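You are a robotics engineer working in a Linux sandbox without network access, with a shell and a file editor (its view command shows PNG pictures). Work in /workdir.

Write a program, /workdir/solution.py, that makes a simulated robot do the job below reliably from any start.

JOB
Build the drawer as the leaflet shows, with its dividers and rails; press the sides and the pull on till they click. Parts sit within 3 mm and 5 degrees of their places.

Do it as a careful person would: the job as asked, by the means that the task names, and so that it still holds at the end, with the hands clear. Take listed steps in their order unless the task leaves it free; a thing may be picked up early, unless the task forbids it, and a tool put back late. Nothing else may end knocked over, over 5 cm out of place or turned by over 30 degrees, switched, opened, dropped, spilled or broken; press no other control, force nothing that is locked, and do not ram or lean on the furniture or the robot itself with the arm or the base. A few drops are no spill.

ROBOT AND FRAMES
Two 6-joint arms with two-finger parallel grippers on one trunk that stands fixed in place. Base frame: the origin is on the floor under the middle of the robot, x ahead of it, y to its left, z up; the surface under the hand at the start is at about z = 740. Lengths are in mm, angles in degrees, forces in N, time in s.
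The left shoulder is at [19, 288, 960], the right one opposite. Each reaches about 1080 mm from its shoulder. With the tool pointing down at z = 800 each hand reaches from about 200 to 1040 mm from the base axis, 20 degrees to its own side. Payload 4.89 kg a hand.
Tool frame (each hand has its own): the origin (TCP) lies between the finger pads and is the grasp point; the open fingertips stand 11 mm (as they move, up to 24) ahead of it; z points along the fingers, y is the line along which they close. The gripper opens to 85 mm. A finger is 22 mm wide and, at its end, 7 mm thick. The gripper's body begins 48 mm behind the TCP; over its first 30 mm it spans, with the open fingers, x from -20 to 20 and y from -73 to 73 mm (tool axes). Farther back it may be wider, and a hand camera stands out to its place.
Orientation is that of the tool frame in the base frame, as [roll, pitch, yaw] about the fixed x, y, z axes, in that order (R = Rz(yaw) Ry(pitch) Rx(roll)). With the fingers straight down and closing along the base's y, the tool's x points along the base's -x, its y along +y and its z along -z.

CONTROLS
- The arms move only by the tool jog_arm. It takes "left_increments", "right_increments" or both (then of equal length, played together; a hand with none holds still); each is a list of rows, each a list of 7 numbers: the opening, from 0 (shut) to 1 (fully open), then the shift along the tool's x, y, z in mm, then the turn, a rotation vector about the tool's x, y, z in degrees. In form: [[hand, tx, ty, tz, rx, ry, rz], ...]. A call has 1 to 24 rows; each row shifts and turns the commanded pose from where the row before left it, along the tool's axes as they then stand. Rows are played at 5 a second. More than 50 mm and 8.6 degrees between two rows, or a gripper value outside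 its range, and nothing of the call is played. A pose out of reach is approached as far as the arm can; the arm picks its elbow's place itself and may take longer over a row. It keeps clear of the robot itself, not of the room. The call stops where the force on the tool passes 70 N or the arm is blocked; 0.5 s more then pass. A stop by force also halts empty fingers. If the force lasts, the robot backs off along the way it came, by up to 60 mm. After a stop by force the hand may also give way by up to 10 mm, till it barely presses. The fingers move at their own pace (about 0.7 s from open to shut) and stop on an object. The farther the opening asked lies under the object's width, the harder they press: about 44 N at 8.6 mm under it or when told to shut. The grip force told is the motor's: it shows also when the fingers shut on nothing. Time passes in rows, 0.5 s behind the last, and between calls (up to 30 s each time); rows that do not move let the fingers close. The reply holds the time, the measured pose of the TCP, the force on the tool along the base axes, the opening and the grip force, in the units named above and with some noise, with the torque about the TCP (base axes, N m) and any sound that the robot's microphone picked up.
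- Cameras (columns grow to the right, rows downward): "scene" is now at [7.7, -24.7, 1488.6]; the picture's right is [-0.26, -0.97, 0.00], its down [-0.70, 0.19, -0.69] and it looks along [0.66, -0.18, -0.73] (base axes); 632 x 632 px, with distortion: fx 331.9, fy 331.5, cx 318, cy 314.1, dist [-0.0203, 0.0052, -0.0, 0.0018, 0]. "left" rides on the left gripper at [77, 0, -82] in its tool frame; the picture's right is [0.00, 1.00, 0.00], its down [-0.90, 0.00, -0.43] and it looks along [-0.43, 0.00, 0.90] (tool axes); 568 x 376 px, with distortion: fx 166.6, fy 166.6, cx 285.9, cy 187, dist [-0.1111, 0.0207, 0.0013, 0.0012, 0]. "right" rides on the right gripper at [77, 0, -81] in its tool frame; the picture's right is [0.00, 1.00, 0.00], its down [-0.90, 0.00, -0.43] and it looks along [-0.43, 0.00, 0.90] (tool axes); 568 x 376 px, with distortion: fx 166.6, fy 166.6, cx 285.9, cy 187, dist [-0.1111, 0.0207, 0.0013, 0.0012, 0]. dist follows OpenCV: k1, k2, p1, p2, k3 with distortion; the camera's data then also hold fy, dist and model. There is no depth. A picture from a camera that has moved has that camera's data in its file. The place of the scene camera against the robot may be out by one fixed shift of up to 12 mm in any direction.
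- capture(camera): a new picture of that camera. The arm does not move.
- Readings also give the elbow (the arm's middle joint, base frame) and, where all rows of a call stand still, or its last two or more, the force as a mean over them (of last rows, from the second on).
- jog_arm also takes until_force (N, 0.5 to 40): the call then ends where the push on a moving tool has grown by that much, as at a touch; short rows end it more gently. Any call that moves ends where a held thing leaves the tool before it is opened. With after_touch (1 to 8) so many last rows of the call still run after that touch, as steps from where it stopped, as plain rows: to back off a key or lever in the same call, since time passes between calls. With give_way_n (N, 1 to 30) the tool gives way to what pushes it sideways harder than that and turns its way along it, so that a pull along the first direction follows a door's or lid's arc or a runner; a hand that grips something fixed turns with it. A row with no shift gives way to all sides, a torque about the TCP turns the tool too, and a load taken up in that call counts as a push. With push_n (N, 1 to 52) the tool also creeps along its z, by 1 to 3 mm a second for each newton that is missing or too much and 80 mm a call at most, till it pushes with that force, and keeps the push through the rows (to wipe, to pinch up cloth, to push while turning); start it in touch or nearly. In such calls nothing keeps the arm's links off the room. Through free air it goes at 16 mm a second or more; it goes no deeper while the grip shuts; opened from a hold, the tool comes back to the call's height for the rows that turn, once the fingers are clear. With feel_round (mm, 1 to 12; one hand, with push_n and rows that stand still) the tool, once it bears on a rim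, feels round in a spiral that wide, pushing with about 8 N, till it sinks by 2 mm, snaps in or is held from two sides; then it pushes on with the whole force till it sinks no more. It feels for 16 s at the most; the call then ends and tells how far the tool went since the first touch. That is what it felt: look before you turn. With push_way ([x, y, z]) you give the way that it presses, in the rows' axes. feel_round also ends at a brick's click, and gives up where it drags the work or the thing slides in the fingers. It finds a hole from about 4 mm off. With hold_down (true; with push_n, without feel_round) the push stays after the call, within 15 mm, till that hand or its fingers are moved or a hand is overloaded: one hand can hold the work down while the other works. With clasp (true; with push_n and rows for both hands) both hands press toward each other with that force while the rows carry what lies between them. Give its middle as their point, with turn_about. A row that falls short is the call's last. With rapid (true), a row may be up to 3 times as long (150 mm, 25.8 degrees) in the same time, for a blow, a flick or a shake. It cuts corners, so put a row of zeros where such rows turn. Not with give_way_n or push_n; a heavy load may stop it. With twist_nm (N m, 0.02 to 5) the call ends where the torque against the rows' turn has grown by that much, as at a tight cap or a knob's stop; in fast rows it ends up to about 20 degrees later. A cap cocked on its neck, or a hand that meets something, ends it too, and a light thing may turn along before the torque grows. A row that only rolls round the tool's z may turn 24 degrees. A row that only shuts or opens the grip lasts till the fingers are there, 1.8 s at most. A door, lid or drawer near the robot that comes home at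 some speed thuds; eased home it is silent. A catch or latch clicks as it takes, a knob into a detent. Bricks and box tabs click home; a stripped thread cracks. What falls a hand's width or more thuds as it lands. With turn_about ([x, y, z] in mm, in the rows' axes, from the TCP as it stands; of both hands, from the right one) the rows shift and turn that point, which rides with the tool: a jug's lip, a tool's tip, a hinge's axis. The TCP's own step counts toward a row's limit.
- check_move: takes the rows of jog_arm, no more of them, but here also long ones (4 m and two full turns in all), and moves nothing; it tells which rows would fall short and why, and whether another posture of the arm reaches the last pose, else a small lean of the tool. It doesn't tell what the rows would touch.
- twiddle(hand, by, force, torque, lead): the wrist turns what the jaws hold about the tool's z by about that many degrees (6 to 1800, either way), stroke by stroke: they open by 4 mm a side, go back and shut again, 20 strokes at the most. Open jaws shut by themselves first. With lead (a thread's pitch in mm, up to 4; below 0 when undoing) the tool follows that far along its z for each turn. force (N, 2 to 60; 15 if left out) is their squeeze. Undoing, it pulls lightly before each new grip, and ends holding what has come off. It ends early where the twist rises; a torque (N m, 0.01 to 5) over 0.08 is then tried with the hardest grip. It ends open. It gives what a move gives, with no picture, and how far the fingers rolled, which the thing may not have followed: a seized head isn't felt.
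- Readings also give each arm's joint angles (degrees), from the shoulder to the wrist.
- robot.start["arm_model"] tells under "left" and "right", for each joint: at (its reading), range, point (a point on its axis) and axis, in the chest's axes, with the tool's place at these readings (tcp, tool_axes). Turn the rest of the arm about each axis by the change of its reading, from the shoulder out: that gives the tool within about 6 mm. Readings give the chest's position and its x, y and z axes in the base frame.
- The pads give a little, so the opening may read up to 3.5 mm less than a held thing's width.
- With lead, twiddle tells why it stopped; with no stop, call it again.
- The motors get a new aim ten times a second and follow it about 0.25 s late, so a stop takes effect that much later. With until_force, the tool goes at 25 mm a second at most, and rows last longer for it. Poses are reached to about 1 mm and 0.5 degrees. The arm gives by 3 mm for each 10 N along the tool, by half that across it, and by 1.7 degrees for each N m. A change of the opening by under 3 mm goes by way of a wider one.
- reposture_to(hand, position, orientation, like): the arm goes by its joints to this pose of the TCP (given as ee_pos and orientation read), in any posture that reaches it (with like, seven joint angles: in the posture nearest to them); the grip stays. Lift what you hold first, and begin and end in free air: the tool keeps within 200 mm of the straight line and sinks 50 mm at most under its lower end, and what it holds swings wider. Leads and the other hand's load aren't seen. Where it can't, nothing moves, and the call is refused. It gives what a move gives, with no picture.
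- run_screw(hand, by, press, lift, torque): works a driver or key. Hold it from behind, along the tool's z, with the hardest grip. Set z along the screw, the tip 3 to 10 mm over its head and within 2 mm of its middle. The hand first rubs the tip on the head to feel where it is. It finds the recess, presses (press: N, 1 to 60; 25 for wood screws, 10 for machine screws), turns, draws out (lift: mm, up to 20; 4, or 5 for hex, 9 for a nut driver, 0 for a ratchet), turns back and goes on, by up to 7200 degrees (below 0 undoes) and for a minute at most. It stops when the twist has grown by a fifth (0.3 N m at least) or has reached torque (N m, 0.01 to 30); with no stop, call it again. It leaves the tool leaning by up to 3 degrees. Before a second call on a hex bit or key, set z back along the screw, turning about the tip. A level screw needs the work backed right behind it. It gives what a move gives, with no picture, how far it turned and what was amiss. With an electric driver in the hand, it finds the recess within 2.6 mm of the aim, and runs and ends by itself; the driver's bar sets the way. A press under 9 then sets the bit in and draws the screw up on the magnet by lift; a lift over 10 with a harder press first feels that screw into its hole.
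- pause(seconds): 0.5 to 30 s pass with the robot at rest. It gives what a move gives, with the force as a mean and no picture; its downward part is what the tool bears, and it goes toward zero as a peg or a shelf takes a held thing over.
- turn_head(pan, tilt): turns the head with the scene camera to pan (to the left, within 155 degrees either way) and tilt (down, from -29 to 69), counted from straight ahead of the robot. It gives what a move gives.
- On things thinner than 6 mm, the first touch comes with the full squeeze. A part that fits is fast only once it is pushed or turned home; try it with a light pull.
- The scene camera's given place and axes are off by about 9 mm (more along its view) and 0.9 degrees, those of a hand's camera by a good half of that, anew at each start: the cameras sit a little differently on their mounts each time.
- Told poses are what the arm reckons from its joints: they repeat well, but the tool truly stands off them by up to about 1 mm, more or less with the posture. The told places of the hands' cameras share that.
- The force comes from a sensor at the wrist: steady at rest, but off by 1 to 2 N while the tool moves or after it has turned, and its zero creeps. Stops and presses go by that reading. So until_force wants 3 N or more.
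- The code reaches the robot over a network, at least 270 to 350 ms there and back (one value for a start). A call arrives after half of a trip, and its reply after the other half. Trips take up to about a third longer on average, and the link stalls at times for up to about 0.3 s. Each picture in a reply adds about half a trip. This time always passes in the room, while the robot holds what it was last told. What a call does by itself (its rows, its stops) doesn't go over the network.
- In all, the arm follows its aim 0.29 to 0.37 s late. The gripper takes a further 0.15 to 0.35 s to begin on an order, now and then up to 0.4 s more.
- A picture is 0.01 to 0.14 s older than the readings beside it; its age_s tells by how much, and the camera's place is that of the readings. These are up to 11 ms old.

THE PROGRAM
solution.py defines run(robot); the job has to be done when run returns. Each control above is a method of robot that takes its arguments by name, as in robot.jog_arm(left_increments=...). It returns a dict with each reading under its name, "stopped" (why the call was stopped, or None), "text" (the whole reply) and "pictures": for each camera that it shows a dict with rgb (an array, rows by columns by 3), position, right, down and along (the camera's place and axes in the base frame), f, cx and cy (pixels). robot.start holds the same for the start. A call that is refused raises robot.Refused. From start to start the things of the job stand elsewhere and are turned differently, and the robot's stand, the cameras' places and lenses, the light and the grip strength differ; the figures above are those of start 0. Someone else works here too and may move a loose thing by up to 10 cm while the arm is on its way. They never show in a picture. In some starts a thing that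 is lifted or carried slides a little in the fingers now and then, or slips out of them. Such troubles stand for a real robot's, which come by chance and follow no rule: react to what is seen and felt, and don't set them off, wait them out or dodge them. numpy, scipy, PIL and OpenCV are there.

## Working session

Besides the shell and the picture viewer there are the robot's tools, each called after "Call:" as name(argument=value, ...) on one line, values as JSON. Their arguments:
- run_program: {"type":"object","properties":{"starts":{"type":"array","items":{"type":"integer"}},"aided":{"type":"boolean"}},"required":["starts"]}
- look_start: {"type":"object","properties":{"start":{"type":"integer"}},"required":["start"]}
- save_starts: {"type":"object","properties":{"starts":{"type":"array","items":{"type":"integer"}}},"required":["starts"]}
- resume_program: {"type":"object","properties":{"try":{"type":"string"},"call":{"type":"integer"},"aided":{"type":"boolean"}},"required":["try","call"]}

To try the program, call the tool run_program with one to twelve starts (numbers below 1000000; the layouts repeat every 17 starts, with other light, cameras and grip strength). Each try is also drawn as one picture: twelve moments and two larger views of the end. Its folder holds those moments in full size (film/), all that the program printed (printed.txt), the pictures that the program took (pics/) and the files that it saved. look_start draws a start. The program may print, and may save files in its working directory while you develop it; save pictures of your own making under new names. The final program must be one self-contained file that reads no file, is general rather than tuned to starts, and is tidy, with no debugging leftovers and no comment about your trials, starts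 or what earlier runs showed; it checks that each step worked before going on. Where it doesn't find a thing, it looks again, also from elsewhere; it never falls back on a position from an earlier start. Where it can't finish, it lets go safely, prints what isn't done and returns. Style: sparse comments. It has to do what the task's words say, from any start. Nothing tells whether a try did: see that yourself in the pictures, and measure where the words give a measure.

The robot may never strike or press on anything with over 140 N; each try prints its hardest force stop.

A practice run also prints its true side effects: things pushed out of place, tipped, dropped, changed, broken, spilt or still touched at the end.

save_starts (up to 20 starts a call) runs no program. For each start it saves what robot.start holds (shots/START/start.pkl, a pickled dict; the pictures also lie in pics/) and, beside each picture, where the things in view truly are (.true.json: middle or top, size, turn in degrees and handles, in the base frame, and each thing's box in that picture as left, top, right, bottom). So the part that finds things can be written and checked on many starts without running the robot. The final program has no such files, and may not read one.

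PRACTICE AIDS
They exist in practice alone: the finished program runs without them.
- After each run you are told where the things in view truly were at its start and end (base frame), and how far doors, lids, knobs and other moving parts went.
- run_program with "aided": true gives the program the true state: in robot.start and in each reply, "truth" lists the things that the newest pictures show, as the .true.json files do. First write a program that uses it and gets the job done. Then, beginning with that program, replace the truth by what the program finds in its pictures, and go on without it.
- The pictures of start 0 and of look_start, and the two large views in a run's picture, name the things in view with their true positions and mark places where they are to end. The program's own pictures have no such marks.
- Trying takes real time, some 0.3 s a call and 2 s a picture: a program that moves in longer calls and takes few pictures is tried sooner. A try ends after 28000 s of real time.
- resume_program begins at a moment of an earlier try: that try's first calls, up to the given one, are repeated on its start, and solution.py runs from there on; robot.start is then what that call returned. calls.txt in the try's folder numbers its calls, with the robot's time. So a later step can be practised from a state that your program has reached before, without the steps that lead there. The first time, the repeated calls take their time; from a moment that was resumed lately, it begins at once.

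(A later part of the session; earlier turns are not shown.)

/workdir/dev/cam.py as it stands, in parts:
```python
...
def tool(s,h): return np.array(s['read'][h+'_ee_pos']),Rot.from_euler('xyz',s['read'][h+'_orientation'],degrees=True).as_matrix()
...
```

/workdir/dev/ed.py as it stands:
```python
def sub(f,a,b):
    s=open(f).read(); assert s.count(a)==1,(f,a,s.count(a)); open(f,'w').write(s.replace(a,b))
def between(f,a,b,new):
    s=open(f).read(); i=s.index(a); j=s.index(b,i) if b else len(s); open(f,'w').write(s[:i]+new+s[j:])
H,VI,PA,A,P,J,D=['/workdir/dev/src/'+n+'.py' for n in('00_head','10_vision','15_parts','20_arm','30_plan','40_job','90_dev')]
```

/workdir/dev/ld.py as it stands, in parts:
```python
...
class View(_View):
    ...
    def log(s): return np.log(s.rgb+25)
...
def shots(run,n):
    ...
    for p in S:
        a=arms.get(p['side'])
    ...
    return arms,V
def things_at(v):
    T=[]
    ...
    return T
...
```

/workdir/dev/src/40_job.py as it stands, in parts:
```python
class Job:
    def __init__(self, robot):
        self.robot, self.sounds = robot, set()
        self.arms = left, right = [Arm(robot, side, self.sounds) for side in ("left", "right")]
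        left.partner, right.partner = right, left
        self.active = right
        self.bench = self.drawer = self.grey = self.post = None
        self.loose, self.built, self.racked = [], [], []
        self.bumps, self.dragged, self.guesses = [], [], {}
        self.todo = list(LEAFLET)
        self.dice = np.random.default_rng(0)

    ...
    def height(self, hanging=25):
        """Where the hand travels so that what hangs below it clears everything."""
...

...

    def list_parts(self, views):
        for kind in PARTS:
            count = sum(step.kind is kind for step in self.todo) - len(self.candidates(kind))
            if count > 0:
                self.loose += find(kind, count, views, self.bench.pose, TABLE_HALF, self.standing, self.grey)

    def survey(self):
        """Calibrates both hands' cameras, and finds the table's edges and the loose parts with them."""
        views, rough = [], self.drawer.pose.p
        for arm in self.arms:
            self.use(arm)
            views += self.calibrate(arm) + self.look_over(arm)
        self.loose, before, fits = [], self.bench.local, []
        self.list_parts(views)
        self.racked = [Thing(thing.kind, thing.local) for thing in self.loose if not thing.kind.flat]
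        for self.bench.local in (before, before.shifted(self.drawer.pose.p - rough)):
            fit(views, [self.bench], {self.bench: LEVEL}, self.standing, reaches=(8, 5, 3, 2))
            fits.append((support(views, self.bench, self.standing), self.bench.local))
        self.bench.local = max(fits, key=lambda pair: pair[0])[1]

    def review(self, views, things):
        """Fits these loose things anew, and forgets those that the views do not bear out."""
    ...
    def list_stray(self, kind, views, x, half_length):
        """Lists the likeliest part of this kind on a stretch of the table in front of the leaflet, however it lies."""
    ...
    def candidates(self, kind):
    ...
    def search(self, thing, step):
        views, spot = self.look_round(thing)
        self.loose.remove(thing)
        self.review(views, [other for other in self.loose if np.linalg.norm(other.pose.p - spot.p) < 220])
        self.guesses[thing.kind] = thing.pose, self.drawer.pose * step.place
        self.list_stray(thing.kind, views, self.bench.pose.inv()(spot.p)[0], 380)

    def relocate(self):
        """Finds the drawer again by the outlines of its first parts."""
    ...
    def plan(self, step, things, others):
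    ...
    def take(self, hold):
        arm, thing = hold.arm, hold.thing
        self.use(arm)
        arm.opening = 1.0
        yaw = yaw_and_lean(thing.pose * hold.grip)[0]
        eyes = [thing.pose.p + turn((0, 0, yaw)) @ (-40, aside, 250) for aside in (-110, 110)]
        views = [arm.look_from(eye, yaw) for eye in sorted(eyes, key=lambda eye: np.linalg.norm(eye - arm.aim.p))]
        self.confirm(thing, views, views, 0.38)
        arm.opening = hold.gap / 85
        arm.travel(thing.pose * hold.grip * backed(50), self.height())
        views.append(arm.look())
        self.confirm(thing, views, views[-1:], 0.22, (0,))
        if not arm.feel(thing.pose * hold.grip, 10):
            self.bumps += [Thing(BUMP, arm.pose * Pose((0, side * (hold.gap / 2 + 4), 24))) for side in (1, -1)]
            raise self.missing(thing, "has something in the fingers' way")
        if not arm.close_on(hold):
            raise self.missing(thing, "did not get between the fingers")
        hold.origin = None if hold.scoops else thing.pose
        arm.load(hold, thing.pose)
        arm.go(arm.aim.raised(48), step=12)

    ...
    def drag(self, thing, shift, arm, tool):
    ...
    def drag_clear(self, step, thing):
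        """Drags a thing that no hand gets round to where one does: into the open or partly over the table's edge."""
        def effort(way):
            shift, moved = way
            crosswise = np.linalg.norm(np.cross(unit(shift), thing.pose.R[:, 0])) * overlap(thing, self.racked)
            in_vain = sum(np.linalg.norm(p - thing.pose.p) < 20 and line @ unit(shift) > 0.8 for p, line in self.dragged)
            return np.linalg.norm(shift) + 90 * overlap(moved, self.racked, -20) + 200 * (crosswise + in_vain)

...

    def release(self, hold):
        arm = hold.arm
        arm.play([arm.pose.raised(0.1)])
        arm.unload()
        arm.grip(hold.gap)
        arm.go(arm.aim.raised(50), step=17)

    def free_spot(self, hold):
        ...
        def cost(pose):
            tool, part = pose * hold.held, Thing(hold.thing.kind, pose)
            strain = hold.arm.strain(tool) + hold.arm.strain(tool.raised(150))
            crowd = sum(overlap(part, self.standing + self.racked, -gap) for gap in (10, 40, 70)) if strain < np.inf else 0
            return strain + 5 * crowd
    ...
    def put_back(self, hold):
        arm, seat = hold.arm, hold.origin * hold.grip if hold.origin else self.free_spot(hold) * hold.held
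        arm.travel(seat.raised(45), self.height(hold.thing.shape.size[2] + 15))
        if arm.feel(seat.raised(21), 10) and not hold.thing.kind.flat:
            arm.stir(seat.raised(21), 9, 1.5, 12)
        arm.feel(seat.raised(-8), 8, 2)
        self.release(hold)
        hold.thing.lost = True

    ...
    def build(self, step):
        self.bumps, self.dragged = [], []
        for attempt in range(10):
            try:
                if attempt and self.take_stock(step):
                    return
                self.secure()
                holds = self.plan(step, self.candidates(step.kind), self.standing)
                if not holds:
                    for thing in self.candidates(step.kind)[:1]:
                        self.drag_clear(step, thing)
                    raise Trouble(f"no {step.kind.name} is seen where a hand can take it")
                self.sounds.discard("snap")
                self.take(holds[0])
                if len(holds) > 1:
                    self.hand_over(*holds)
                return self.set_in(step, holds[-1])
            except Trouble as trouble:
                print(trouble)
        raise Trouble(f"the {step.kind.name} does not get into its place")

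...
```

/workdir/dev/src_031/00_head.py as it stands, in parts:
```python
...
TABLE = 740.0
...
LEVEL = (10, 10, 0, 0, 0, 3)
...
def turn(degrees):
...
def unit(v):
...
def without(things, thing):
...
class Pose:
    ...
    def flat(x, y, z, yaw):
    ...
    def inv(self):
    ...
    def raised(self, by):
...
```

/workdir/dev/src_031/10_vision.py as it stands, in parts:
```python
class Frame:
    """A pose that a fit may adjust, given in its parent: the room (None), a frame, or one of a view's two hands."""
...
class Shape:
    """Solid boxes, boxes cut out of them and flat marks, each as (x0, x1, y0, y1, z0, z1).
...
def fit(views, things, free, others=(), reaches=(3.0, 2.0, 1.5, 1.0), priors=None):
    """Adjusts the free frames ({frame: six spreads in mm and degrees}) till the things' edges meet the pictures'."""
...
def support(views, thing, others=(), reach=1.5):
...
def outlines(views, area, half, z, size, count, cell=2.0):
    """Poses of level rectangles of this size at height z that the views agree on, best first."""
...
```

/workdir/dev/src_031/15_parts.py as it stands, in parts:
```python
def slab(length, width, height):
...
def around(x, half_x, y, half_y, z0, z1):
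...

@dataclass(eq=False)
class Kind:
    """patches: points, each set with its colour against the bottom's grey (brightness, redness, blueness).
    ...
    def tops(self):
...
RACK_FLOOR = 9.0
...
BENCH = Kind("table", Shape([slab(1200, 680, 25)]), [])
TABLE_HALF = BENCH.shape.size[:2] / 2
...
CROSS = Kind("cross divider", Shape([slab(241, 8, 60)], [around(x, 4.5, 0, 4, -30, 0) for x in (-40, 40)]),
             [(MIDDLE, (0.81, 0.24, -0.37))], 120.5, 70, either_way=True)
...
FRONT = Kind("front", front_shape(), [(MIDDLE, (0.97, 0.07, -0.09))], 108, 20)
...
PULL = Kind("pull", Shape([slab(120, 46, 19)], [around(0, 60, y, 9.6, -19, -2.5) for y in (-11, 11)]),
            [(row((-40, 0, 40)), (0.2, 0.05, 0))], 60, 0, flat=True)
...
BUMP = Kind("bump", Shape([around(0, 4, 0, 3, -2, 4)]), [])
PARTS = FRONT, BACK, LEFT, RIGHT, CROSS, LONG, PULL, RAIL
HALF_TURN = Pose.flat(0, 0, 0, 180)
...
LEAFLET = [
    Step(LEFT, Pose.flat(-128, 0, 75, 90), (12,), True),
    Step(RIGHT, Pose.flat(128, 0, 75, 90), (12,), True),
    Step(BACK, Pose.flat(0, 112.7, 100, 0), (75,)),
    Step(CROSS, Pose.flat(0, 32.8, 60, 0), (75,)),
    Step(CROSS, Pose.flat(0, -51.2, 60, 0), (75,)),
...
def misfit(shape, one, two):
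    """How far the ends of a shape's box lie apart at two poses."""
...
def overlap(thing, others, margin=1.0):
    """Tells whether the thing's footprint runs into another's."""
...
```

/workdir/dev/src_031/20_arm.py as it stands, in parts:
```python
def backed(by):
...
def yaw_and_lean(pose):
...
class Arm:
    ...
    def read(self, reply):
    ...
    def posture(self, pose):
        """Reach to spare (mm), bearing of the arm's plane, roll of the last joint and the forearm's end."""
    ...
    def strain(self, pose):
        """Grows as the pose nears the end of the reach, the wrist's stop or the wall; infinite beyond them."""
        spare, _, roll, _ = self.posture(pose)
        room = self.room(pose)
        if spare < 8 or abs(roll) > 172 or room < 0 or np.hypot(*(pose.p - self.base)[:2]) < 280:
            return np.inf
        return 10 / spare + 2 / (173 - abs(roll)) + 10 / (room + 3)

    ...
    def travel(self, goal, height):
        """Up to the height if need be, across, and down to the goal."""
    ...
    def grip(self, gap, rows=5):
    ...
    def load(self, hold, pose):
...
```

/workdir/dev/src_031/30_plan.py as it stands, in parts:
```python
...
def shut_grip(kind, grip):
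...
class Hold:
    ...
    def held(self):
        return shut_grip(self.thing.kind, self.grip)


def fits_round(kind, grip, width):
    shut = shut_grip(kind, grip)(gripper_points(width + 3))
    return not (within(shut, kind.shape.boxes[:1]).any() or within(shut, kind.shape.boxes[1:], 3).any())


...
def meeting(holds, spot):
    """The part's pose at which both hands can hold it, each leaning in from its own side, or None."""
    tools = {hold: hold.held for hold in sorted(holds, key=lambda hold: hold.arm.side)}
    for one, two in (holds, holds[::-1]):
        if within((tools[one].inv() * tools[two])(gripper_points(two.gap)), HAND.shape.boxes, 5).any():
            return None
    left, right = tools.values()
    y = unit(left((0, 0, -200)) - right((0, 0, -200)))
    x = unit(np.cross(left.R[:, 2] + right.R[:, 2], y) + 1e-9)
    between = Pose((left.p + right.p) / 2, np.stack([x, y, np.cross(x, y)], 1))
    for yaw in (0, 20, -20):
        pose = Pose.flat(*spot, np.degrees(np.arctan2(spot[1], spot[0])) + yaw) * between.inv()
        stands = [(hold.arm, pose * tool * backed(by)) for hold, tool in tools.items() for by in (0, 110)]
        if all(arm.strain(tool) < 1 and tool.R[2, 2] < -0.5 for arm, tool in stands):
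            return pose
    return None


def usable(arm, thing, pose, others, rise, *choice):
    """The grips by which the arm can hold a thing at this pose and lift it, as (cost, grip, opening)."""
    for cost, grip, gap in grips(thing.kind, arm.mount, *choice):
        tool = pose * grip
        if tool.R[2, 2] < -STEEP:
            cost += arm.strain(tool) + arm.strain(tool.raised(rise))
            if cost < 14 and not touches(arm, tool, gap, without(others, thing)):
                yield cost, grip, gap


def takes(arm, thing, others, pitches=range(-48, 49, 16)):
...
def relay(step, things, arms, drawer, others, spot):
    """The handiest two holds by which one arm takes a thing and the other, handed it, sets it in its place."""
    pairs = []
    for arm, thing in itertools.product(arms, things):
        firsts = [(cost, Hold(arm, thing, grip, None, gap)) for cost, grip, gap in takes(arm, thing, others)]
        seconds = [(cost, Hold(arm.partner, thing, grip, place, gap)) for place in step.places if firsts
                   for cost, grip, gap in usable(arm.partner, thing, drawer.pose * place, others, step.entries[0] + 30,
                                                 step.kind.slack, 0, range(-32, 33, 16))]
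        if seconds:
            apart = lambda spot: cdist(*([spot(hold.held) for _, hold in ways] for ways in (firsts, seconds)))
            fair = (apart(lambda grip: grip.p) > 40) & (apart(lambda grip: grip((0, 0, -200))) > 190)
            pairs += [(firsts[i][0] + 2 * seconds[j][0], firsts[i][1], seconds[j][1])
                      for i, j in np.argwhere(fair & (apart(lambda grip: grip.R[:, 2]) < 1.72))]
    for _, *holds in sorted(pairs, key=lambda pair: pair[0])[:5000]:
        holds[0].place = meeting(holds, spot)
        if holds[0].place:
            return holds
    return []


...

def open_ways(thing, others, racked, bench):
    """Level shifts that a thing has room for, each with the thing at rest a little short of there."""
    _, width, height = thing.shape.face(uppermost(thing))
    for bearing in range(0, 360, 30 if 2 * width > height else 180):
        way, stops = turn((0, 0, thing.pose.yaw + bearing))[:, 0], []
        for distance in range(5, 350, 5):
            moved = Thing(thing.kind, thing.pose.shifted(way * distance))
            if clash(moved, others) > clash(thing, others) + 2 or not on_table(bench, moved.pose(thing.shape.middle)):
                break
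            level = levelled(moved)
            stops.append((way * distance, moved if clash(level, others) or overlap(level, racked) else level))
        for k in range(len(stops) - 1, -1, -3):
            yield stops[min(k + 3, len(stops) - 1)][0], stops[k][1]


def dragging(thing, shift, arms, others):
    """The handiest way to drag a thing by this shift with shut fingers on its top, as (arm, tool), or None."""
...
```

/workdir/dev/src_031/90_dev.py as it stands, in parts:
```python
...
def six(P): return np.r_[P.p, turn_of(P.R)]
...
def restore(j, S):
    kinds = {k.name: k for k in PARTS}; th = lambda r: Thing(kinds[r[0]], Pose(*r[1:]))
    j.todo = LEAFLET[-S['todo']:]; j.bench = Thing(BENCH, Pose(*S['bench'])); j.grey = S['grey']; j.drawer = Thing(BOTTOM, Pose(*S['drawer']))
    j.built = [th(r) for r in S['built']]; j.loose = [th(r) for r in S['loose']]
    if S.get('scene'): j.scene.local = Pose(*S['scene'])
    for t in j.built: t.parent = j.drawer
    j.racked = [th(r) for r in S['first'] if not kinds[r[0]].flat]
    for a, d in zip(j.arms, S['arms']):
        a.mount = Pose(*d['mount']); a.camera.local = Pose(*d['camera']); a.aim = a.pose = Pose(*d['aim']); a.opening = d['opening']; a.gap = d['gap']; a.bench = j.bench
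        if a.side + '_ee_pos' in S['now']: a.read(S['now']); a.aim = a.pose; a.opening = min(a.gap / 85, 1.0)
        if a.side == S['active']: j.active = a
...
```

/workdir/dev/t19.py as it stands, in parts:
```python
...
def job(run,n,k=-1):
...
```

View /workdir/view/a.png

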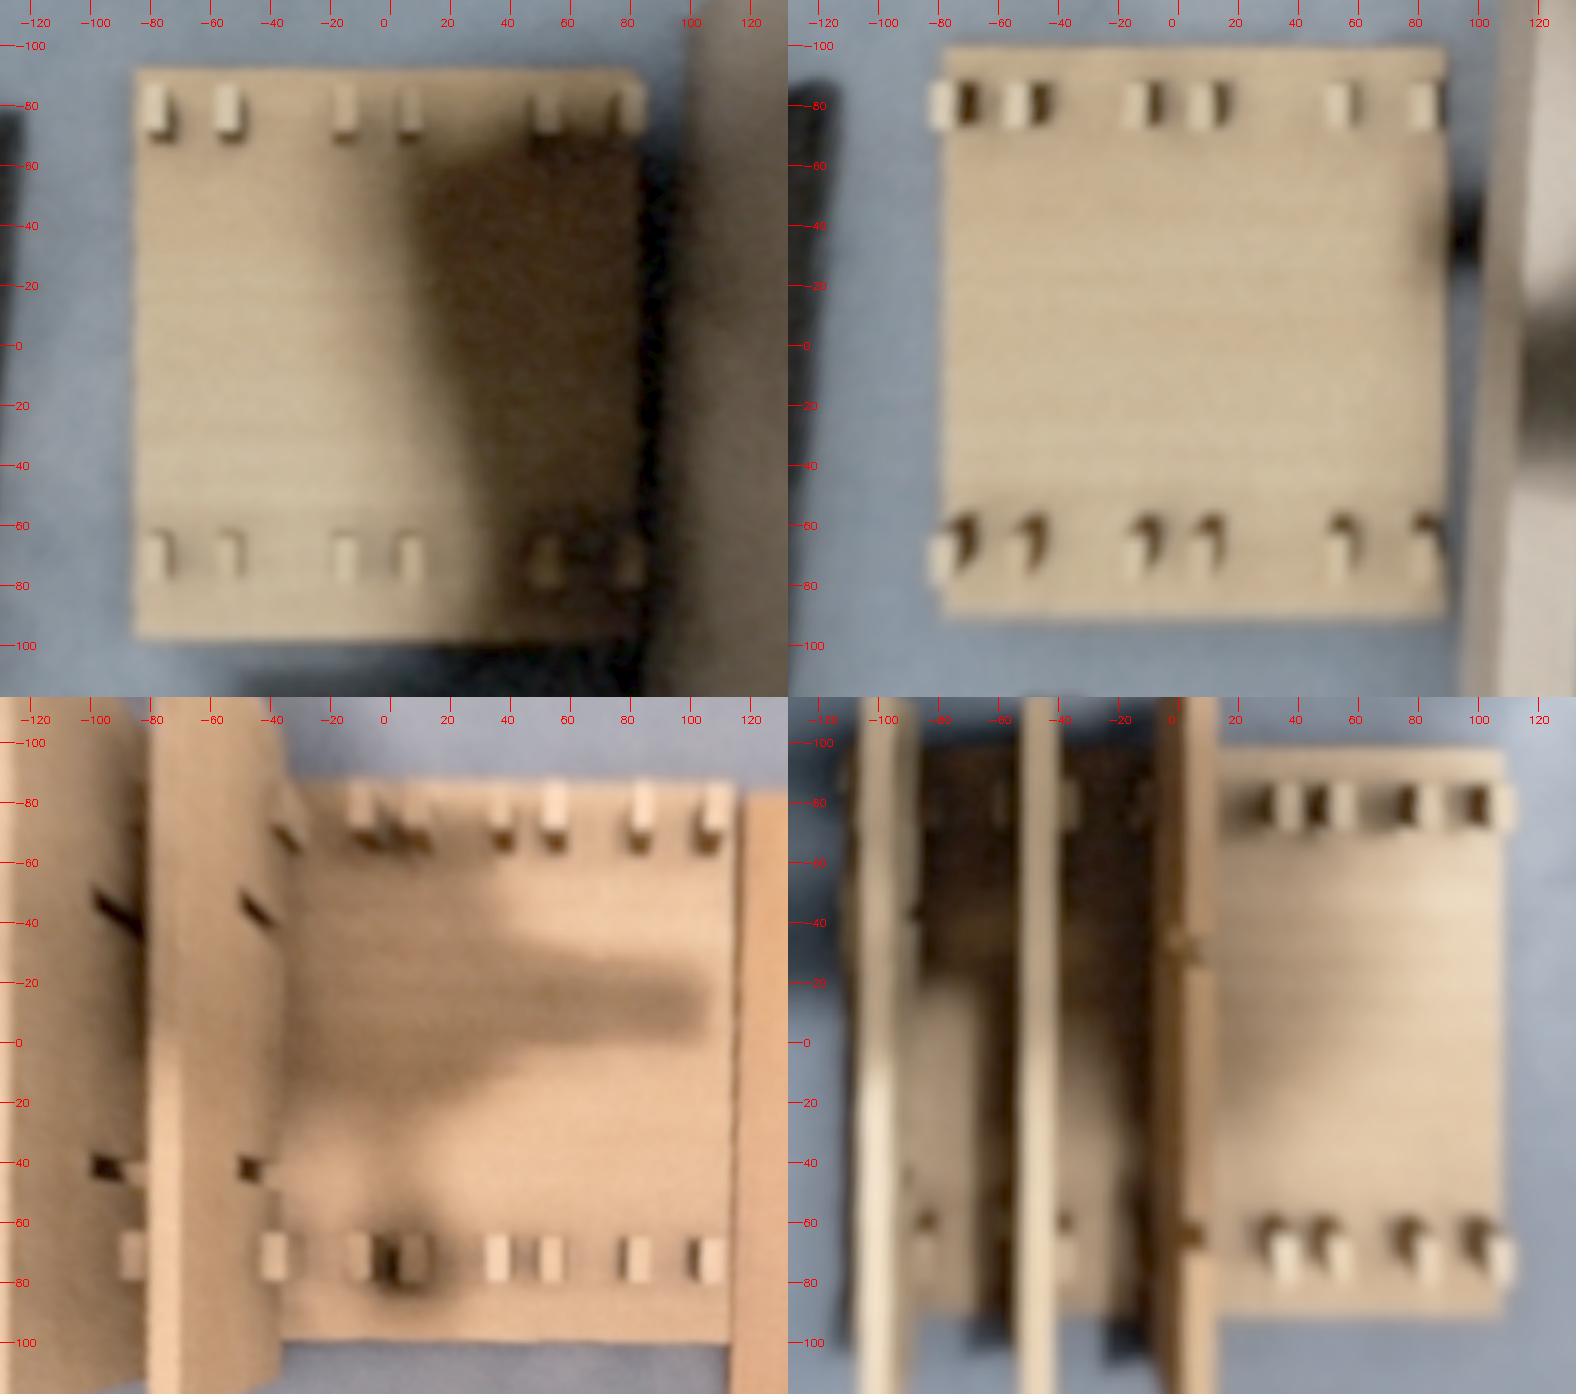

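View /workdir/view/b.png

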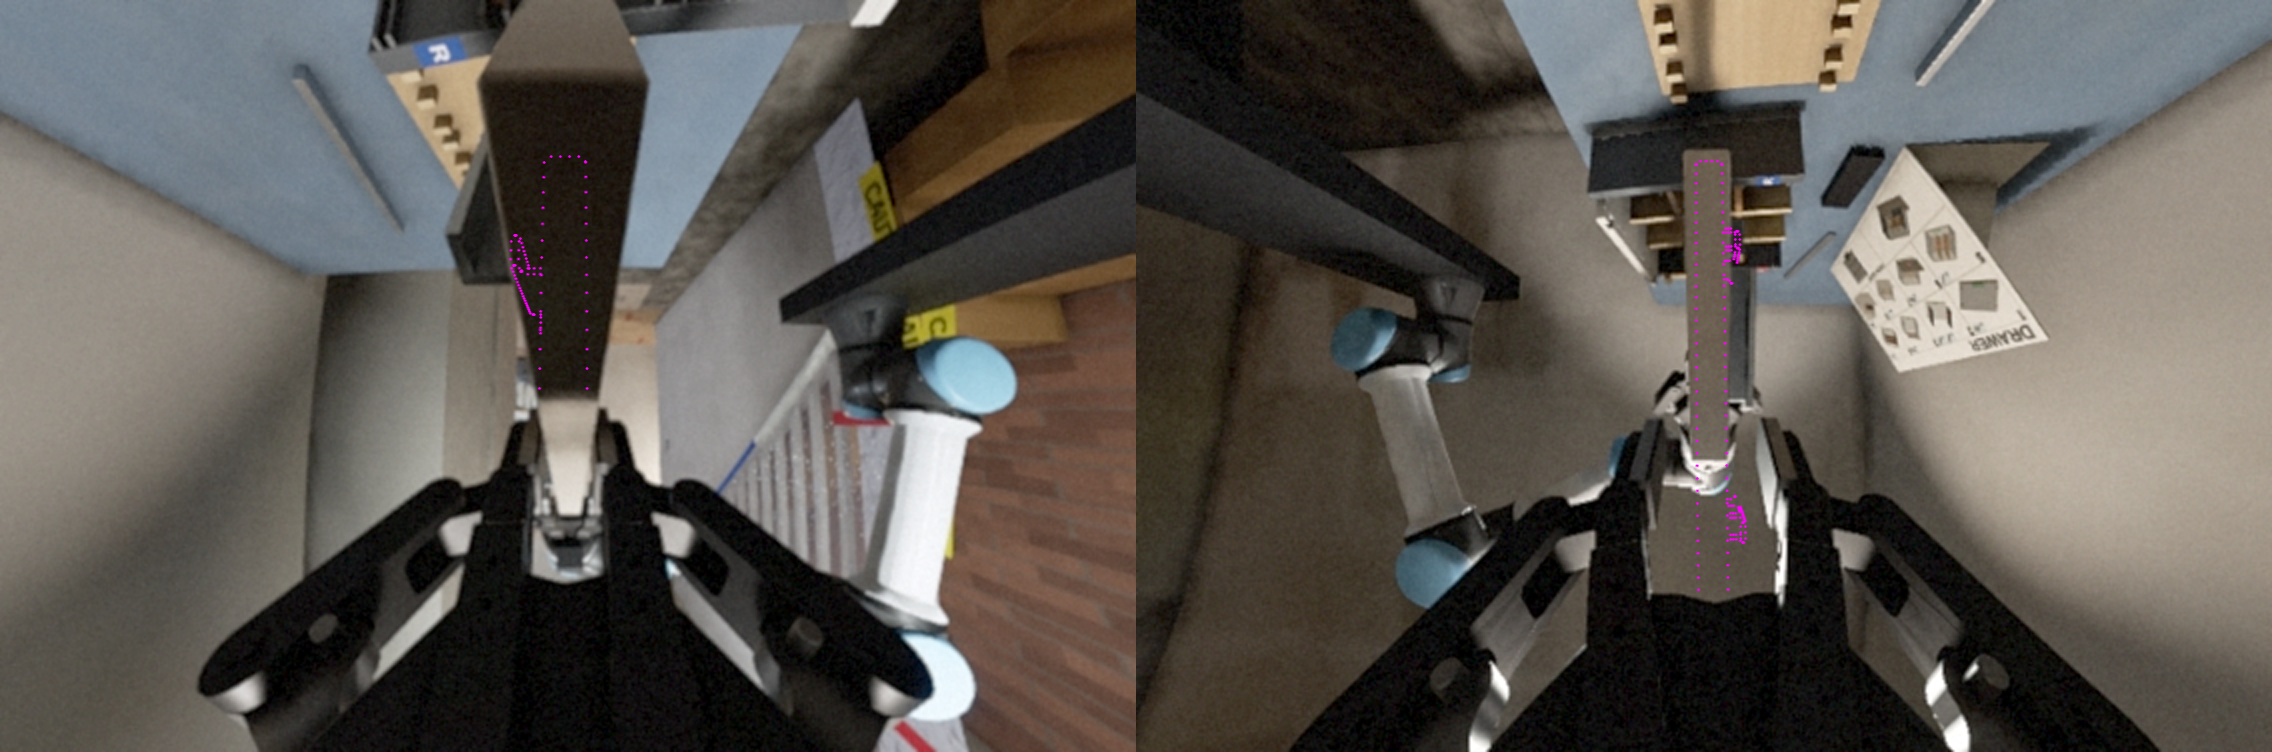

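```bash
cd /workdir && cp -r dev/src dev/src_032 && python3 - <<'X'
exec(open('dev/ed.py').read())
sub(PA,'''@dataclass(eq=False)
class Kind:''','''def rack_shape(length, pegs):
    return Shape([slab(length, 200, RACK_FLOOR), *(around(x, 4, y, 8, 0, 18) for x in pegs for y in (-75, 75))])


@dataclass(eq=False)
class Kind:''')
sub(PA,'''PARTS = FRONT''','''RACKS = (Kind("rack", rack_shape(232, (-101, -84, -55, -38, -9, 8, 37, 54, 83, 108)), [], flat=True),
         Kind("rack", rack_shape(176, (-79, -55, -15, 6, 52, 79)), [], flat=True))
PARTS = FRONT''')
open(PA,'a').write('''

def find_racks(views, bench, known, former):
    """The racks as the views show them; one that they do not show stays where it was."""
    found, racks = [(0.3, rack) for rack in former], []
    for kind in RACKS:
        poses = outlines(views, bench.pose, TABLE_HALF, kind.tops[0], kind.shape.size, 5)
        poses += [pose * HALF_TURN for pose in poses] + [rack.pose for rack in former if rack.kind is kind]
        for rack in (Thing(kind, pose) for pose in poses):
            if not overlap(rack, known[:1], 8):
                fit(views, [rack], {rack: LEVEL}, known, reaches=(4, 2.5, 1.5))
                found.append((support(views, rack, known), rack))
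    for score, rack in sorted(found, key=lambda pair: -pair[0]):
        if score >= 0.3 and not overlap(rack, racks) and all(other.kind is not rack.kind for other in racks):
            racks.append(rack)
    return racks
''')
# arm
sub(A,'''        """Grows as the pose nears the end of the reach, the wrist's stop or the wall; infinite beyond them."""
        spare, _, roll, _ = self.posture(pose)
        room = self.room(pose)
        if spare < 8 or abs(roll) > 172 or room < 0 or np''','''        """Grows as the pose nears the end of the reach, the wrist's stop or the wall; infinite beyond them."""
        spare, bearing, roll, _ = self.posture(pose)
        room, sideways = self.room(pose), abs(pose.R[:, 2] @ turn((0, 0, bearing))[:, 1])
        if spare < 8 or abs(roll) > 172 or room < 0 or sideways > 0.9 or np''')
# plan
sub(P,'''        return shut_grip(self.thing.kind, self.grip)
''','''        return shut_grip(self.thing.kind, self.grip)

    @property
    def dangles(self):
        """Tells whether a board hangs by its lower edge; it then swings unless it is handed over level."""
        return self.scoops and self.held.R[2, 2] > 0
''')
between(P,'''    x = unit(np.cross(left.R[:, 2] + right.R[:, 2], y) + 1e-9)''','''def usable(''','''    level = left.R[:, 2] @ right.R[:, 2] < -0.9
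    downs = (left.R[:, 1], -left.R[:, 1]) if level else [left.R[:, 2] + right.R[:, 2]]
    for down, yaw in itertools.product(downs, (-35, 35, -50, 50) if level else (0, 20, -20)):
        x = unit(np.cross(down, y) + 1e-9)
        between = Pose((left.p + right.p) / 2, np.stack([x, y, np.cross(x, y)], 1))
        pose = Pose.flat(*spot, np.degrees(np.arctan2(spot[1], spot[0])) + yaw) * between.inv()
        stands = [(hold.arm, pose * tool * backed(by)) for hold, tool in tools.items() for by in (0, 110)]
        if all(arm.strain(tool) < 1 and (level or tool.R[2, 2] < -0.5) for arm, tool in stands):
            return pose
    return None


''')
sub(P,'''            pairs += [(firsts[i][0] + 2 * seconds[j][0], firsts[i][1], seconds[j][1])
                      for i, j in np.argwhere(fair & (apart(lambda grip: grip.R[:, 2]) < 1.72))]''','''            spread, dangles = apart(lambda grip: grip.R[:, 2]), np.array([[hold.dangles] for _, hold in firsts])
            pairs += [(firsts[i][0] + 2 * seconds[j][0], firsts[i][1], seconds[j][1])
                      for i, j in np.argwhere(fair & ((spread < 1.72) & ~dangles | (spread > 1.99)))]''')
sub(P,'def open_ways(thing, others, racked, bench):','def open_ways(thing, others, racks, bench):')
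sub(P,'overlap(level, racked)','overlap(level, racks)')
# job
sub(J,'self.loose, self.built, self.racked = [], [], []','self.loose, self.built, self.racks = [], [], []')
sub(J,'''    def list_parts(self, views):
        for kind in PARTS:''','''    def list_parts(self, views, kinds=PARTS):
        for kind in kinds:''')
sub(J,'''        self.racked = [Thing(thing.kind, thing.local) for thing in self.loose if not thing.kind.flat]
''','''        self.racks = find_racks(views, self.bench, self.standing, [])
''')
sub(J,'''        self.review(views, [other for other in self.loose if np.linalg.norm(other.pose.p - spot.p) < 220])
''','''        self.review(views, [other for other in self.loose if np.linalg.norm(other.pose.p - spot.p) < 330])
        self.list_parts(views, without(PARTS, thing.kind))
''')
sub(J,'''        self.list_stray(thing.kind, views, self.bench.pose.inv()(spot.p)[0], 380)
''','''        self.list_stray(thing.kind, views, self.bench.pose.inv()(spot.p)[0], 380)
        self.racks = find_racks(views, self.bench, self.standing, self.racks)
''')
sub(J,'hold.origin = None if hold.scoops else thing.pose','hold.origin = thing.pose if hold.dangles or not hold.scoops else None')
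between(J,'''            crosswise = np.linalg.norm''','''    def release(''','''            pegged = overlap(thing, self.racks) and thing.pose(thing.shape.points)[:, 2].min() < TABLE + 20
            crosswise = pegged * np.linalg.norm(np.cross(unit(shift), thing.pose.R[:, 0]))
            in_vain = sum(np.linalg.norm(p - thing.pose.p) < 20 and line @ unit(shift) > 0.8 for p, line in self.dragged)
            return np.linalg.norm(shift) + 90 * overlap(moved, self.racks, -20) + 200 * (crosswise + in_vain)

        others, thing.lost = without(self.standing, thing) + self.racks, True
        ways = (way for way in sorted(open_ways(thing, others, self.racks, self.bench), key=effort)
                if any(any(takes(arm, way[1], others, (0, -32, 32))) for arm in self.arms))
        for shift, moved in itertools.islice(ways, 20):
            way = dragging(thing, shift, self.arms, others)
            if way and self.plan(step, [moved], others):
                return self.drag(thing, shift, *way)

''')
sub(J,'self.standing + self.racked, -gap','self.standing + self.racks, -gap')
sub(J,'arm.travel(seat.raised(45), self.height(hold.thing.shape.size[2] + 15))','arm.travel(seat.raised(45 + 90 * hold.dangles), self.height(hold.thing.shape.size[2] + 15))')
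sub(J,'holds = self.plan(step, self.candidates(step.kind), self.standing)','holds = self.plan(step, self.candidates(step.kind), self.standing + (self.racks if attempt else []))')
sub(D,"    j.racked = [th(r) for r in S['first'] if not kinds[r[0]].flat]\n","")
X
cat > dev/t21.py <<'X'
exec(open('/workdir/dev/t4.py').read().split("if __name__")[0])
def true_racks(n):
    for k in (0,):
        return [(x['size'][0],np.array(x['centre'][:2]),x['yaw']) for x in json.load(open(f'/workdir/shots/{n%17}/pics/000_scene.true.json'))['things'] if x['name']=='board rack']
import re as _re
def bench_log(run,n):
    l=[l for l in open(f'/workdir/runs/{run}_start{n}/log.txt') if l.startswith('survey')][0]
    return Thing(BENCH,Pose.flat(*[float(x) for x in _re.search(r'\[([^]]*)\]',l).group(1).split()]))
if __name__=='__main__':
  for n in eval(sys.argv[1]):
    arms,V=shots('032',n); b=bench_log('032',n)
    last=max(i for i,v in enumerate(V[:30]) if v.tag in('survey','calibrate')); W=V[1:last+1]; K=things_at(V[last+1])
    for v in W: v.camera=Frame(Pose(*[u for u in V[last:] if u.side==v.side][-1].raw['camera']),Frame.LOOKING)
    t0=time.time(); R=find_racks(W,b,K,[])
    tell=lambda W,K,R:[(int(r.shape.size[0]),np.r_[r.pose.p[:2],r.pose.yaw].round().tolist(),round(support(W,r,K),2)) for r in R]
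    print(n,len(W),tell(W,K,R),'TRUE',[(a,c.tolist(),d) for a,c,d in true_racks(n)],'%.0fs'%(time.time()-t0),flush=True)
    idx=[i for i,v in enumerate(V) if v.tag=='search']
    for i in idx[::5]:
        W=V[i:i+5]; K=things_at(V[min(i+5,len(V)-1)]); t0=time.time(); R=find_racks(W,b,K,R); print('    ',i,tell(W,K,R),'%.0fs'%(time.time()-t0),flush=True)
X
export OMP_NUM_THREADS=1 OPENBLAS_NUM_THREADS=1; (timeout 280 python3 dev/t21.py "(205,204,219,212,215)" > /tmp/a.txt 2>&1 &  timeout 280 python3 dev/t21.py "(214,210,213,216,211)" > /tmp/b.txt 2>&1; wait); sed 's/np.float64//g' /tmp/a.txt /tmp/b.txt; head -30 dev/t4.py
```

```text
205 20 [] TRUE [(232.0, [675.0, 144.0], -91.0)] 26s
     80 [(232, [676.0, 145.0, -91.0], (0.48)), (176, [708.0, -533.0, -89.0], (0.47))] 22s
     88 [(176, [705.0, -533.0, -89.0], (0.58)), (232, [672.0, 145.0, -91.0], (0.57))] 28s
     96 [(232, [671.0, 145.0, -91.0], (0.59)), (176, [705.0, -533.0, -89.0], (0.58))] 25s
     104 [(176, [705.0, -533.0, -89.0], (0.55)), (232, [671.0, 116.0, -91.0], (0.42))] 24s
     109 [(176, [705.0, -528.0, -89.0], (0.52)), (232, [667.0, 117.0, -91.0], (0.52))] 26s
     114 [(176, [705.0, -533.0, -89.0], (0.6)), (232, [680.0, 140.0, -87.0], (0.44))] 28s
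     122 [(176, [705.0, -533.0, -89.0], (0.6)), (232, [687.0, 114.0, -88.0], (0.46))] 29s
     127 [(176, [705.0, -528.0, -89.0], (0.54)), (232, [686.0, 114.0, -88.0], (0.44))] 24s
     132 [(176, [705.0, -529.0, -89.0], (0.62)), (232, [685.0, 114.0, -88.0], (0.42))] 29s
214 20 [] TRUE [(232.0, [707.0, 99.0], -84.0), (176.0, [638.0, -476.0], -89.0)] 21s
     130 [(176, [638.0, -475.0, -89.0], (0.46))] 21s
     138 [(176, [639.0, -480.0, -90.0], (0.48))] 21s
     146 [(232, [704.0, 104.0, -84.0], (0.53)), (176, [639.0, -479.0, -90.0], (0.47))] 22s
     154 [(232, [702.0, 104.0, -84.0], (0.63)), (176, [644.0, -472.0, -88.0], (0.52))] 24s
210 20 [] TRUE [(232.0, [735.0, 179.0], -88.0), (176.0, [742.0, -469.0], -96.0)] 16s
     120 [(232, [735.0, 180.0, -88.0], (0.42))] 29s
     198 [(232, [731.0, 180.0, -88.0], (0.64)), (176, [743.0, -470.0, -96.0], (0.49))] 27s
213 20 [(176, [683.0, -505.0, -3.0], (0.64))] TRUE [(232.0, [687.0, 81.0], -85.0), (176.0, [673.0, -492.0], -93.0)] 21s
     150 [(176, [667.0, -491.0, -93.0], (0.57))] 22s
     190 [(176, [666.0, -492.0, -93.0], (0.56)), (232, [686.0, 83.0, -86.0], (0.47))] 24s
exec(open('/workdir/dev/ld.py').read())
BEN={11:(846,477,45),0:(812,-228,0),1:(830,-210,0),2:(820,-210,0),3:(840,-170,0),4:(860,-220,-1),5:(850,-160,1),6:(900,-150,0),7:(895,-205,0),8:(900,-275,0),9:(829,-199,0),10:(835,-226,0),12:(913,-177,0),13:(820,-118,0),14:(856,-157,0),15:(898,-168,0),16:(832,-186,0)}
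def setup(n):
    arms=list(arms_of(start_of(n)).values()); T=truth(n); arms[0].partner,arms[1].partner=arms[::-1]
    if 1:
        for a in arms: a.bench=Thing(BENCH,Pose.flat(*BEN[n][:2],740,BEN[n][2]+90))
    spots=arms[0].bench.pose(row(range(-450,451,10),170,300))
    return arms,T,spots[cdist(spots,[a.base for a in arms]).max(1).argmin()]
def state(run,n,k=-1):
    arms,V=shots(run,n); K=things_at(V[k]); arms=list(arms.values()); arms[0].partner,arms[1].partner=arms[::-1]
    S=pickle.load(open(f'/workdir/runs/{run}_start{n}/states.pkl','rb')); b=Thing(BENCH,Pose(*S[max(S)]['bench']))
    for a in arms: a.bench=b
    return arms,K,b,V
def say(h):
    top=h.thing.shape.face(uppermost(h.thing) if h.width!=h.thing.shape.size[1] else 0)[0]; g=top.inv()*h.grip
    y,l=yaw_and_lean(g); return '%s%d/%d%s'%(h.arm.side[0],round((g*Pose((0,0,12))).p[0]),round(l[0]),('/r%d'%l[1] if abs(l[1])>1 else '')+{20:'',16:'*',13:'**'}.get(round(h.gap-h.width),'~'))
if __name__=='__main__':
  for n in map(int,sys.argv[1:]) if sys.argv[1:] else range(17):
    arms,T,spot=setup(n); b=T[0]; out=[];t0=time.time()
    for st in LEAFLET:
        L=[t for t in T if t.kind is st.kind and t.parent is None]
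        if not L: out.append('??'); continue
        hs=direct(st,L,arms,b,T) or relay(st,L,arms,b,T,spot)
        if not hs: out.append('NONE'); t=L[0]; t.parent=b; t.local=st.place; continue
        out.append('>'.join(map(say,hs))); h=hs[-1]
        h.thing.parent=b; h.thing.local=h.place
    print(n,' '.join(out),round(time.time()-t0))
```

```bash
cd /workdir && python3 - <<'X'
exec(open('dev/ed.py').read())
sub(PA,'for y in (-75, 75))])','for y in (-79, 71))])')
between(PA,'def find_racks(',None,'''def rack_poses(kind, boards):
    """Poses of a rack that has one of these boards in one of its slots, those that suit most boards first."""
    slots = kind.shape.boxes[1:, 0].reshape(-1, 8).mean(1)
    poses = [Pose.flat(*board.pose.p[:2], kind.tops[0], board.pose.yaw + yaw) * Pose((-slot, 0, 0))
             for board in boards for slot in slots for yaw in (90, -90)]
    seated = lambda pose: sum(np.hypot(x - slots, y).min() < 6 for x, y, _ in pose.inv()([board.pose.p for board in boards]))
    counts = [(seated(pose), pose) for pose in poses]
    return [pose for k, (count, pose) in enumerate(counts)
            if count == max(count for count, other in counts if np.linalg.norm(other.p - pose.p) < 200)
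            and not any(misfit(kind.shape, pose, other) < 8 for _, other in counts[:k])]


def find_racks(views, bench, known, former):
    """The racks as the views show them; one that they do not show stays where it was."""
    boards = [thing for thing in known if abs(thing.pose.p[2] - thing.shape.size[2] - TABLE - RACK_FLOOR) < 1]
    found, racks = [(0.3, rack) for rack in former], []
    for kind in RACKS:
        poses = outlines(views, bench.pose, TABLE_HALF, kind.tops[0], kind.shape.size, 4)
        poses += [pose * HALF_TURN for pose in poses] + [rack.pose for rack in former if rack.kind is kind]
        for rack in (Thing(kind, pose) for pose in poses + rack_poses(kind, boards)):
            if not overlap(rack, known[:1], 8):
                fit(views, [rack], {rack: LEVEL}, known, reaches=(4, 2.5, 1.5))
                found.append((support(views, rack, known), rack))
    for score, rack in sorted(found, key=lambda pair: -pair[0]):
        if score >= 0.3 and not overlap(rack, racks) and all(other.kind is not rack.kind for other in racks):
            racks.append(rack)
    return racks
''')
sub(PA,"those that suit most boards first","and as many others near it as can be")
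X
sed -i 's/W=V\[1:last+1\]; K=/W=[v for v in V[1:last+1] if v.tag=="survey"]; K=/; s/for i in idx\[::5\]:/for i in idx[::5][:3]:/' dev/t21.py
export OMP_NUM_THREADS=1 OPENBLAS_NUM_THREADS=1; (timeout 240 python3 dev/t21.py "(205,204,219,212,215)" > /tmp/a.txt 2>&1 &  timeout 240 python3 dev/t21.py "(213,214,210,216,211)" > /tmp/b.txt 2>&1; wait); sed 's/np.float64//g' /tmp/a.txt /tmp/b.txt
```

```text
205 8 [(232, [675.0, 145.0, -90.0], (0.53)), (176, [710.0, -531.0, -90.0], (0.49))] TRUE [(232.0, [675.0, 144.0], -91.0)] 31s
     80 [(176, [709.0, -533.0, -89.0], (0.67)), (232, [676.0, 145.0, -91.0], (0.67))] 47s
     88 [(176, [709.0, -533.0, -89.0], (0.67)), (232, [676.0, 145.0, -91.0], (0.64))] 44s
     96 [(176, [709.0, -532.0, -89.0], (0.67)), (232, [676.0, 145.0, -91.0], (0.65))] 43s
204 8 [(176, [771.0, -537.0, -95.0], (0.61)), (232, [662.0, 81.0, -79.0], (0.58))] TRUE [(232.0, [663.0, 81.0], -79.0), (176.0, [770.0, -538.0], -95.0)] 22s
     66 [(176, [770.0, -536.0, -95.0], (0.71)), (232, [662.0, 82.0, -79.0], (0.59))] 48s
213 8 [(176, [672.0, -492.0, -93.0], (0.63)), (232, [686.0, 82.0, -86.0], (0.61))] TRUE [(232.0, [687.0, 81.0], -85.0), (176.0, [673.0, -492.0], -93.0)] 25s
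     150 [(232, [686.0, 83.0, -86.0], (0.74)), (176, [671.0, -492.0, -93.0], (0.63))] 21s
     190 [(232, [686.0, 83.0, -86.0], (0.7)), (176, [671.0, -492.0, -93.0], (0.67))] 24s
214 8 [(176, [637.0, -475.0, -89.0], (0.61)), (232, [706.0, 101.0, -83.0], (0.58))] TRUE [(232.0, [707.0, 99.0], -84.0), (176.0, [638.0, -476.0], -89.0)] 38s
     130 [(232, [706.0, 104.0, -84.0], (0.7)), (176, [637.0, -475.0, -89.0], (0.63))] 21s
     138 [(232, [706.0, 104.0, -84.0], (0.71)), (176, [638.0, -480.0, -90.0], (0.61))] 21s
     146 [(232, [706.0, 104.0, -84.0], (0.69)), (176, [638.0, -480.0, -90.0], (0.61))] 22s
210 8 [(176, [743.0, -469.0, -96.0], (0.6)), (232, [734.0, 180.0, -88.0], (0.53))] TRUE [(232.0, [735.0, 179.0], -88.0), (176.0, [742.0, -469.0], -96.0)] 24s
```

```bash
cd /workdir && cat > dev/t22.py <<'X'
exec(open('/workdir/dev/t19.py').read().split("if __name__")[0])
def check(j,t):
    step=[s for s in LEAFLET if s.kind is t.kind][0]; t0=time.time(); hs=j.plan(step,[t],j.standing+j.racks); print(six(t.pose).round(),'plan',tell(hs),[h.dangles for h in hs],'%.0fs'%(time.time()-t0),flush=True)
    if len(hs)>1:
        for h in hs: T=hs[0].place*h.held; print('     meet',h.arm.side,T.p.round(),T.R[:,2],yaw_and_lean(T),h.arm.posture(T)[:3])
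    if not hs:
        _p=j.plan
        def plan(*a): r=_p(*a); print('    try',a[1][0].pose.p.round(),tell(r),[h.dangles for h in r],flush=True); return r
        j.plan=plan; j.drag=lambda t,s,a,tool: print('  drag',s.round(),a.side,tool.p.round(),yaw_and_lean(tool)); j.drag_clear(step,t); del j.plan; print('  %.0fs'%(time.time()-t0))
rk=lambda k,x,y,w: Thing(RACKS[k],Pose.flat(x,y,749,w))
if __name__=='__main__':
  if sys.argv[1]=='a':
    j,V=job('032',205,85); j.racks=[rk(0,676,145,-91),rk(1,709,-533,-89)]; t=j.candidates(CROSS)[0]; check(j,t)
    t.local=Pose((680,100,749),turn((180,0,0))); check(j,t)
  else:
    j,V=job('032',214,143); j.racks=[rk(0,706,104,-84),rk(1,638,-480,-90)]; t=j.candidates(FRONT)[0]; check(j,t)
X
export OMP_NUM_THREADS=1 OPENBLAS_NUM_THREADS=1; (timeout 280 python3 dev/t22.py a > /tmp/a.txt 2>&1 &  timeout 280 python3 dev/t22.py b > /tmp/b.txt 2>&1; wait); sed 's/np.float64//g' /tmp/a.txt /tmp/b.txt
```

```text
Traceback (most recent call last):
  File "/workdir/dev/t22.py", line 1, in <module>
    exec(open('/workdir/dev/t19.py').read().split("if __name__")[0])
    ~~~~^^^^^^^^^^^^^^^^^^^^^^^^^^^^^^^^^^^^^^^^^^^^^^^^^^^^^^^^^^^^
  File "<string>", line 1
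    exec(open('/workdir/dev/t4.py').read().split("
                                                 ^
SyntaxError: unterminated string literal (detected at line 1)
Traceback (most recent call last):
  File "/workdir/dev/t22.py", line 1, in <module>
    exec(open('/workdir/dev/t19.py').read().split("if __name__")[0])
    ~~~~^^^^^^^^^^^^^^^^^^^^^^^^^^^^^^^^^^^^^^^^^^^^^^^^^^^^^^^^^^^^
  File "<string>", line 1
    exec(open('/workdir/dev/t4.py').read().split("
                                                 ^
SyntaxError: unterminated string literal (detected at line 1)
```

```bash
cd /workdir && sed -i '1s/.*/exec(open("\/workdir\/dev\/t19.py").read().rsplit("if __name__",1)[0])/' dev/t22.py
export OMP_NUM_THREADS=1 OPENBLAS_NUM_THREADS=1; (timeout 200 python3 dev/t22.py a > /tmp/a.txt 2>&1 &  timeout 200 python3 dev/t22.py b > /tmp/b.txt 2>&1; wait); sed 's/np.float64//g' /tmp/a.txt /tmp/b.txt
```

```text
[699. -34. 744.  90.   0.   0.] plan [] [] 9s
    try [724. -34. 744.] [('left', [70.0, 17.0, -30.0, 90.0, -0.0, 0.0], 80, 0), ('right', [20.0, 0.0, -8.0, 180.0, -0.0, 0.0], 28, 90)] [np.False_, np.False_]
[ 722. -327.  774.   -5. -120. -120.] plan [] [] 15s
    try [ 717. -327.  774.] [] []
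    try [ 731. -326.  774.] [] []
    try [ 746. -325.  774.] [] []
    try [ 761. -323.  774.] [] []
    try [ 776. -322.  774.] [] []
    try [ 791. -321.  774.] [] []
    try [ 717. -330.  774.] [] []
    try [ 806. -319.  774.] [('right', [-22.0, 13.0, -6.0, -4.0, 160.0, -63.0], 44, 50)] [np.False_]
  drag [100.   9.   0.] right [ 729. -394.  807.] (5.109662233550382, array([0., 0.]))
  63s
```

```bash
cd /workdir && cat > dev/t23.py <<'X'
exec(open('/workdir/dev/t22.py').read().rsplit("if __name__",1)[0])
j,V=job('032',205,85); j.racks=[rk(0,676,145,-91),rk(1,709,-533,-89)]; t=j.candidates(CROSS)[0]
if sys.argv[1]=='a': check(j,t)
else:
    j.drag_clear=lambda *a: None
    t.local=Pose((680,100,749),turn((180,0,0))); check(j,t)
    t=j.candidates(PULL)[0]; t.local=t.local*Pose((0,0,-19),turn((180,0,0))); check(j,t)
    t=j.candidates(FRONT)[0]; t.local=Pose((700,-430,776),Pose.flat(0,0,0,0).R@turn((-90,0,0))); check(j,t)
X
export OMP_NUM_THREADS=1 OPENBLAS_NUM_THREADS=1; (timeout 120 python3 -u dev/t23.py a > /tmp/a.txt 2>&1 &  timeout 120 python3 -u dev/t23.py b > /tmp/b.txt 2>&1; wait); sed 's/np.float64//g' /tmp/a.txt /tmp/b.txt
```

```text
[699. -34. 744.  90.   0.   0.] plan [] [] 11s
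    try [724. -34. 744.] [('left', [70.0, 17.0, -30.0, 90.0, -0.0, 0.0], 80, 0), ('right', [20.0, 0.0, -8.0, 180.0, -0.0, 0.0], 28, 90)] [np.False_, np.False_]
  drag [40.  0.  0.] left [698.  -4. 772.] (0.4056132893130929, array([0., 0.]))
  41s
[680. 100. 749. 180.   0.   0.] plan [] [] 107s
  107s
```

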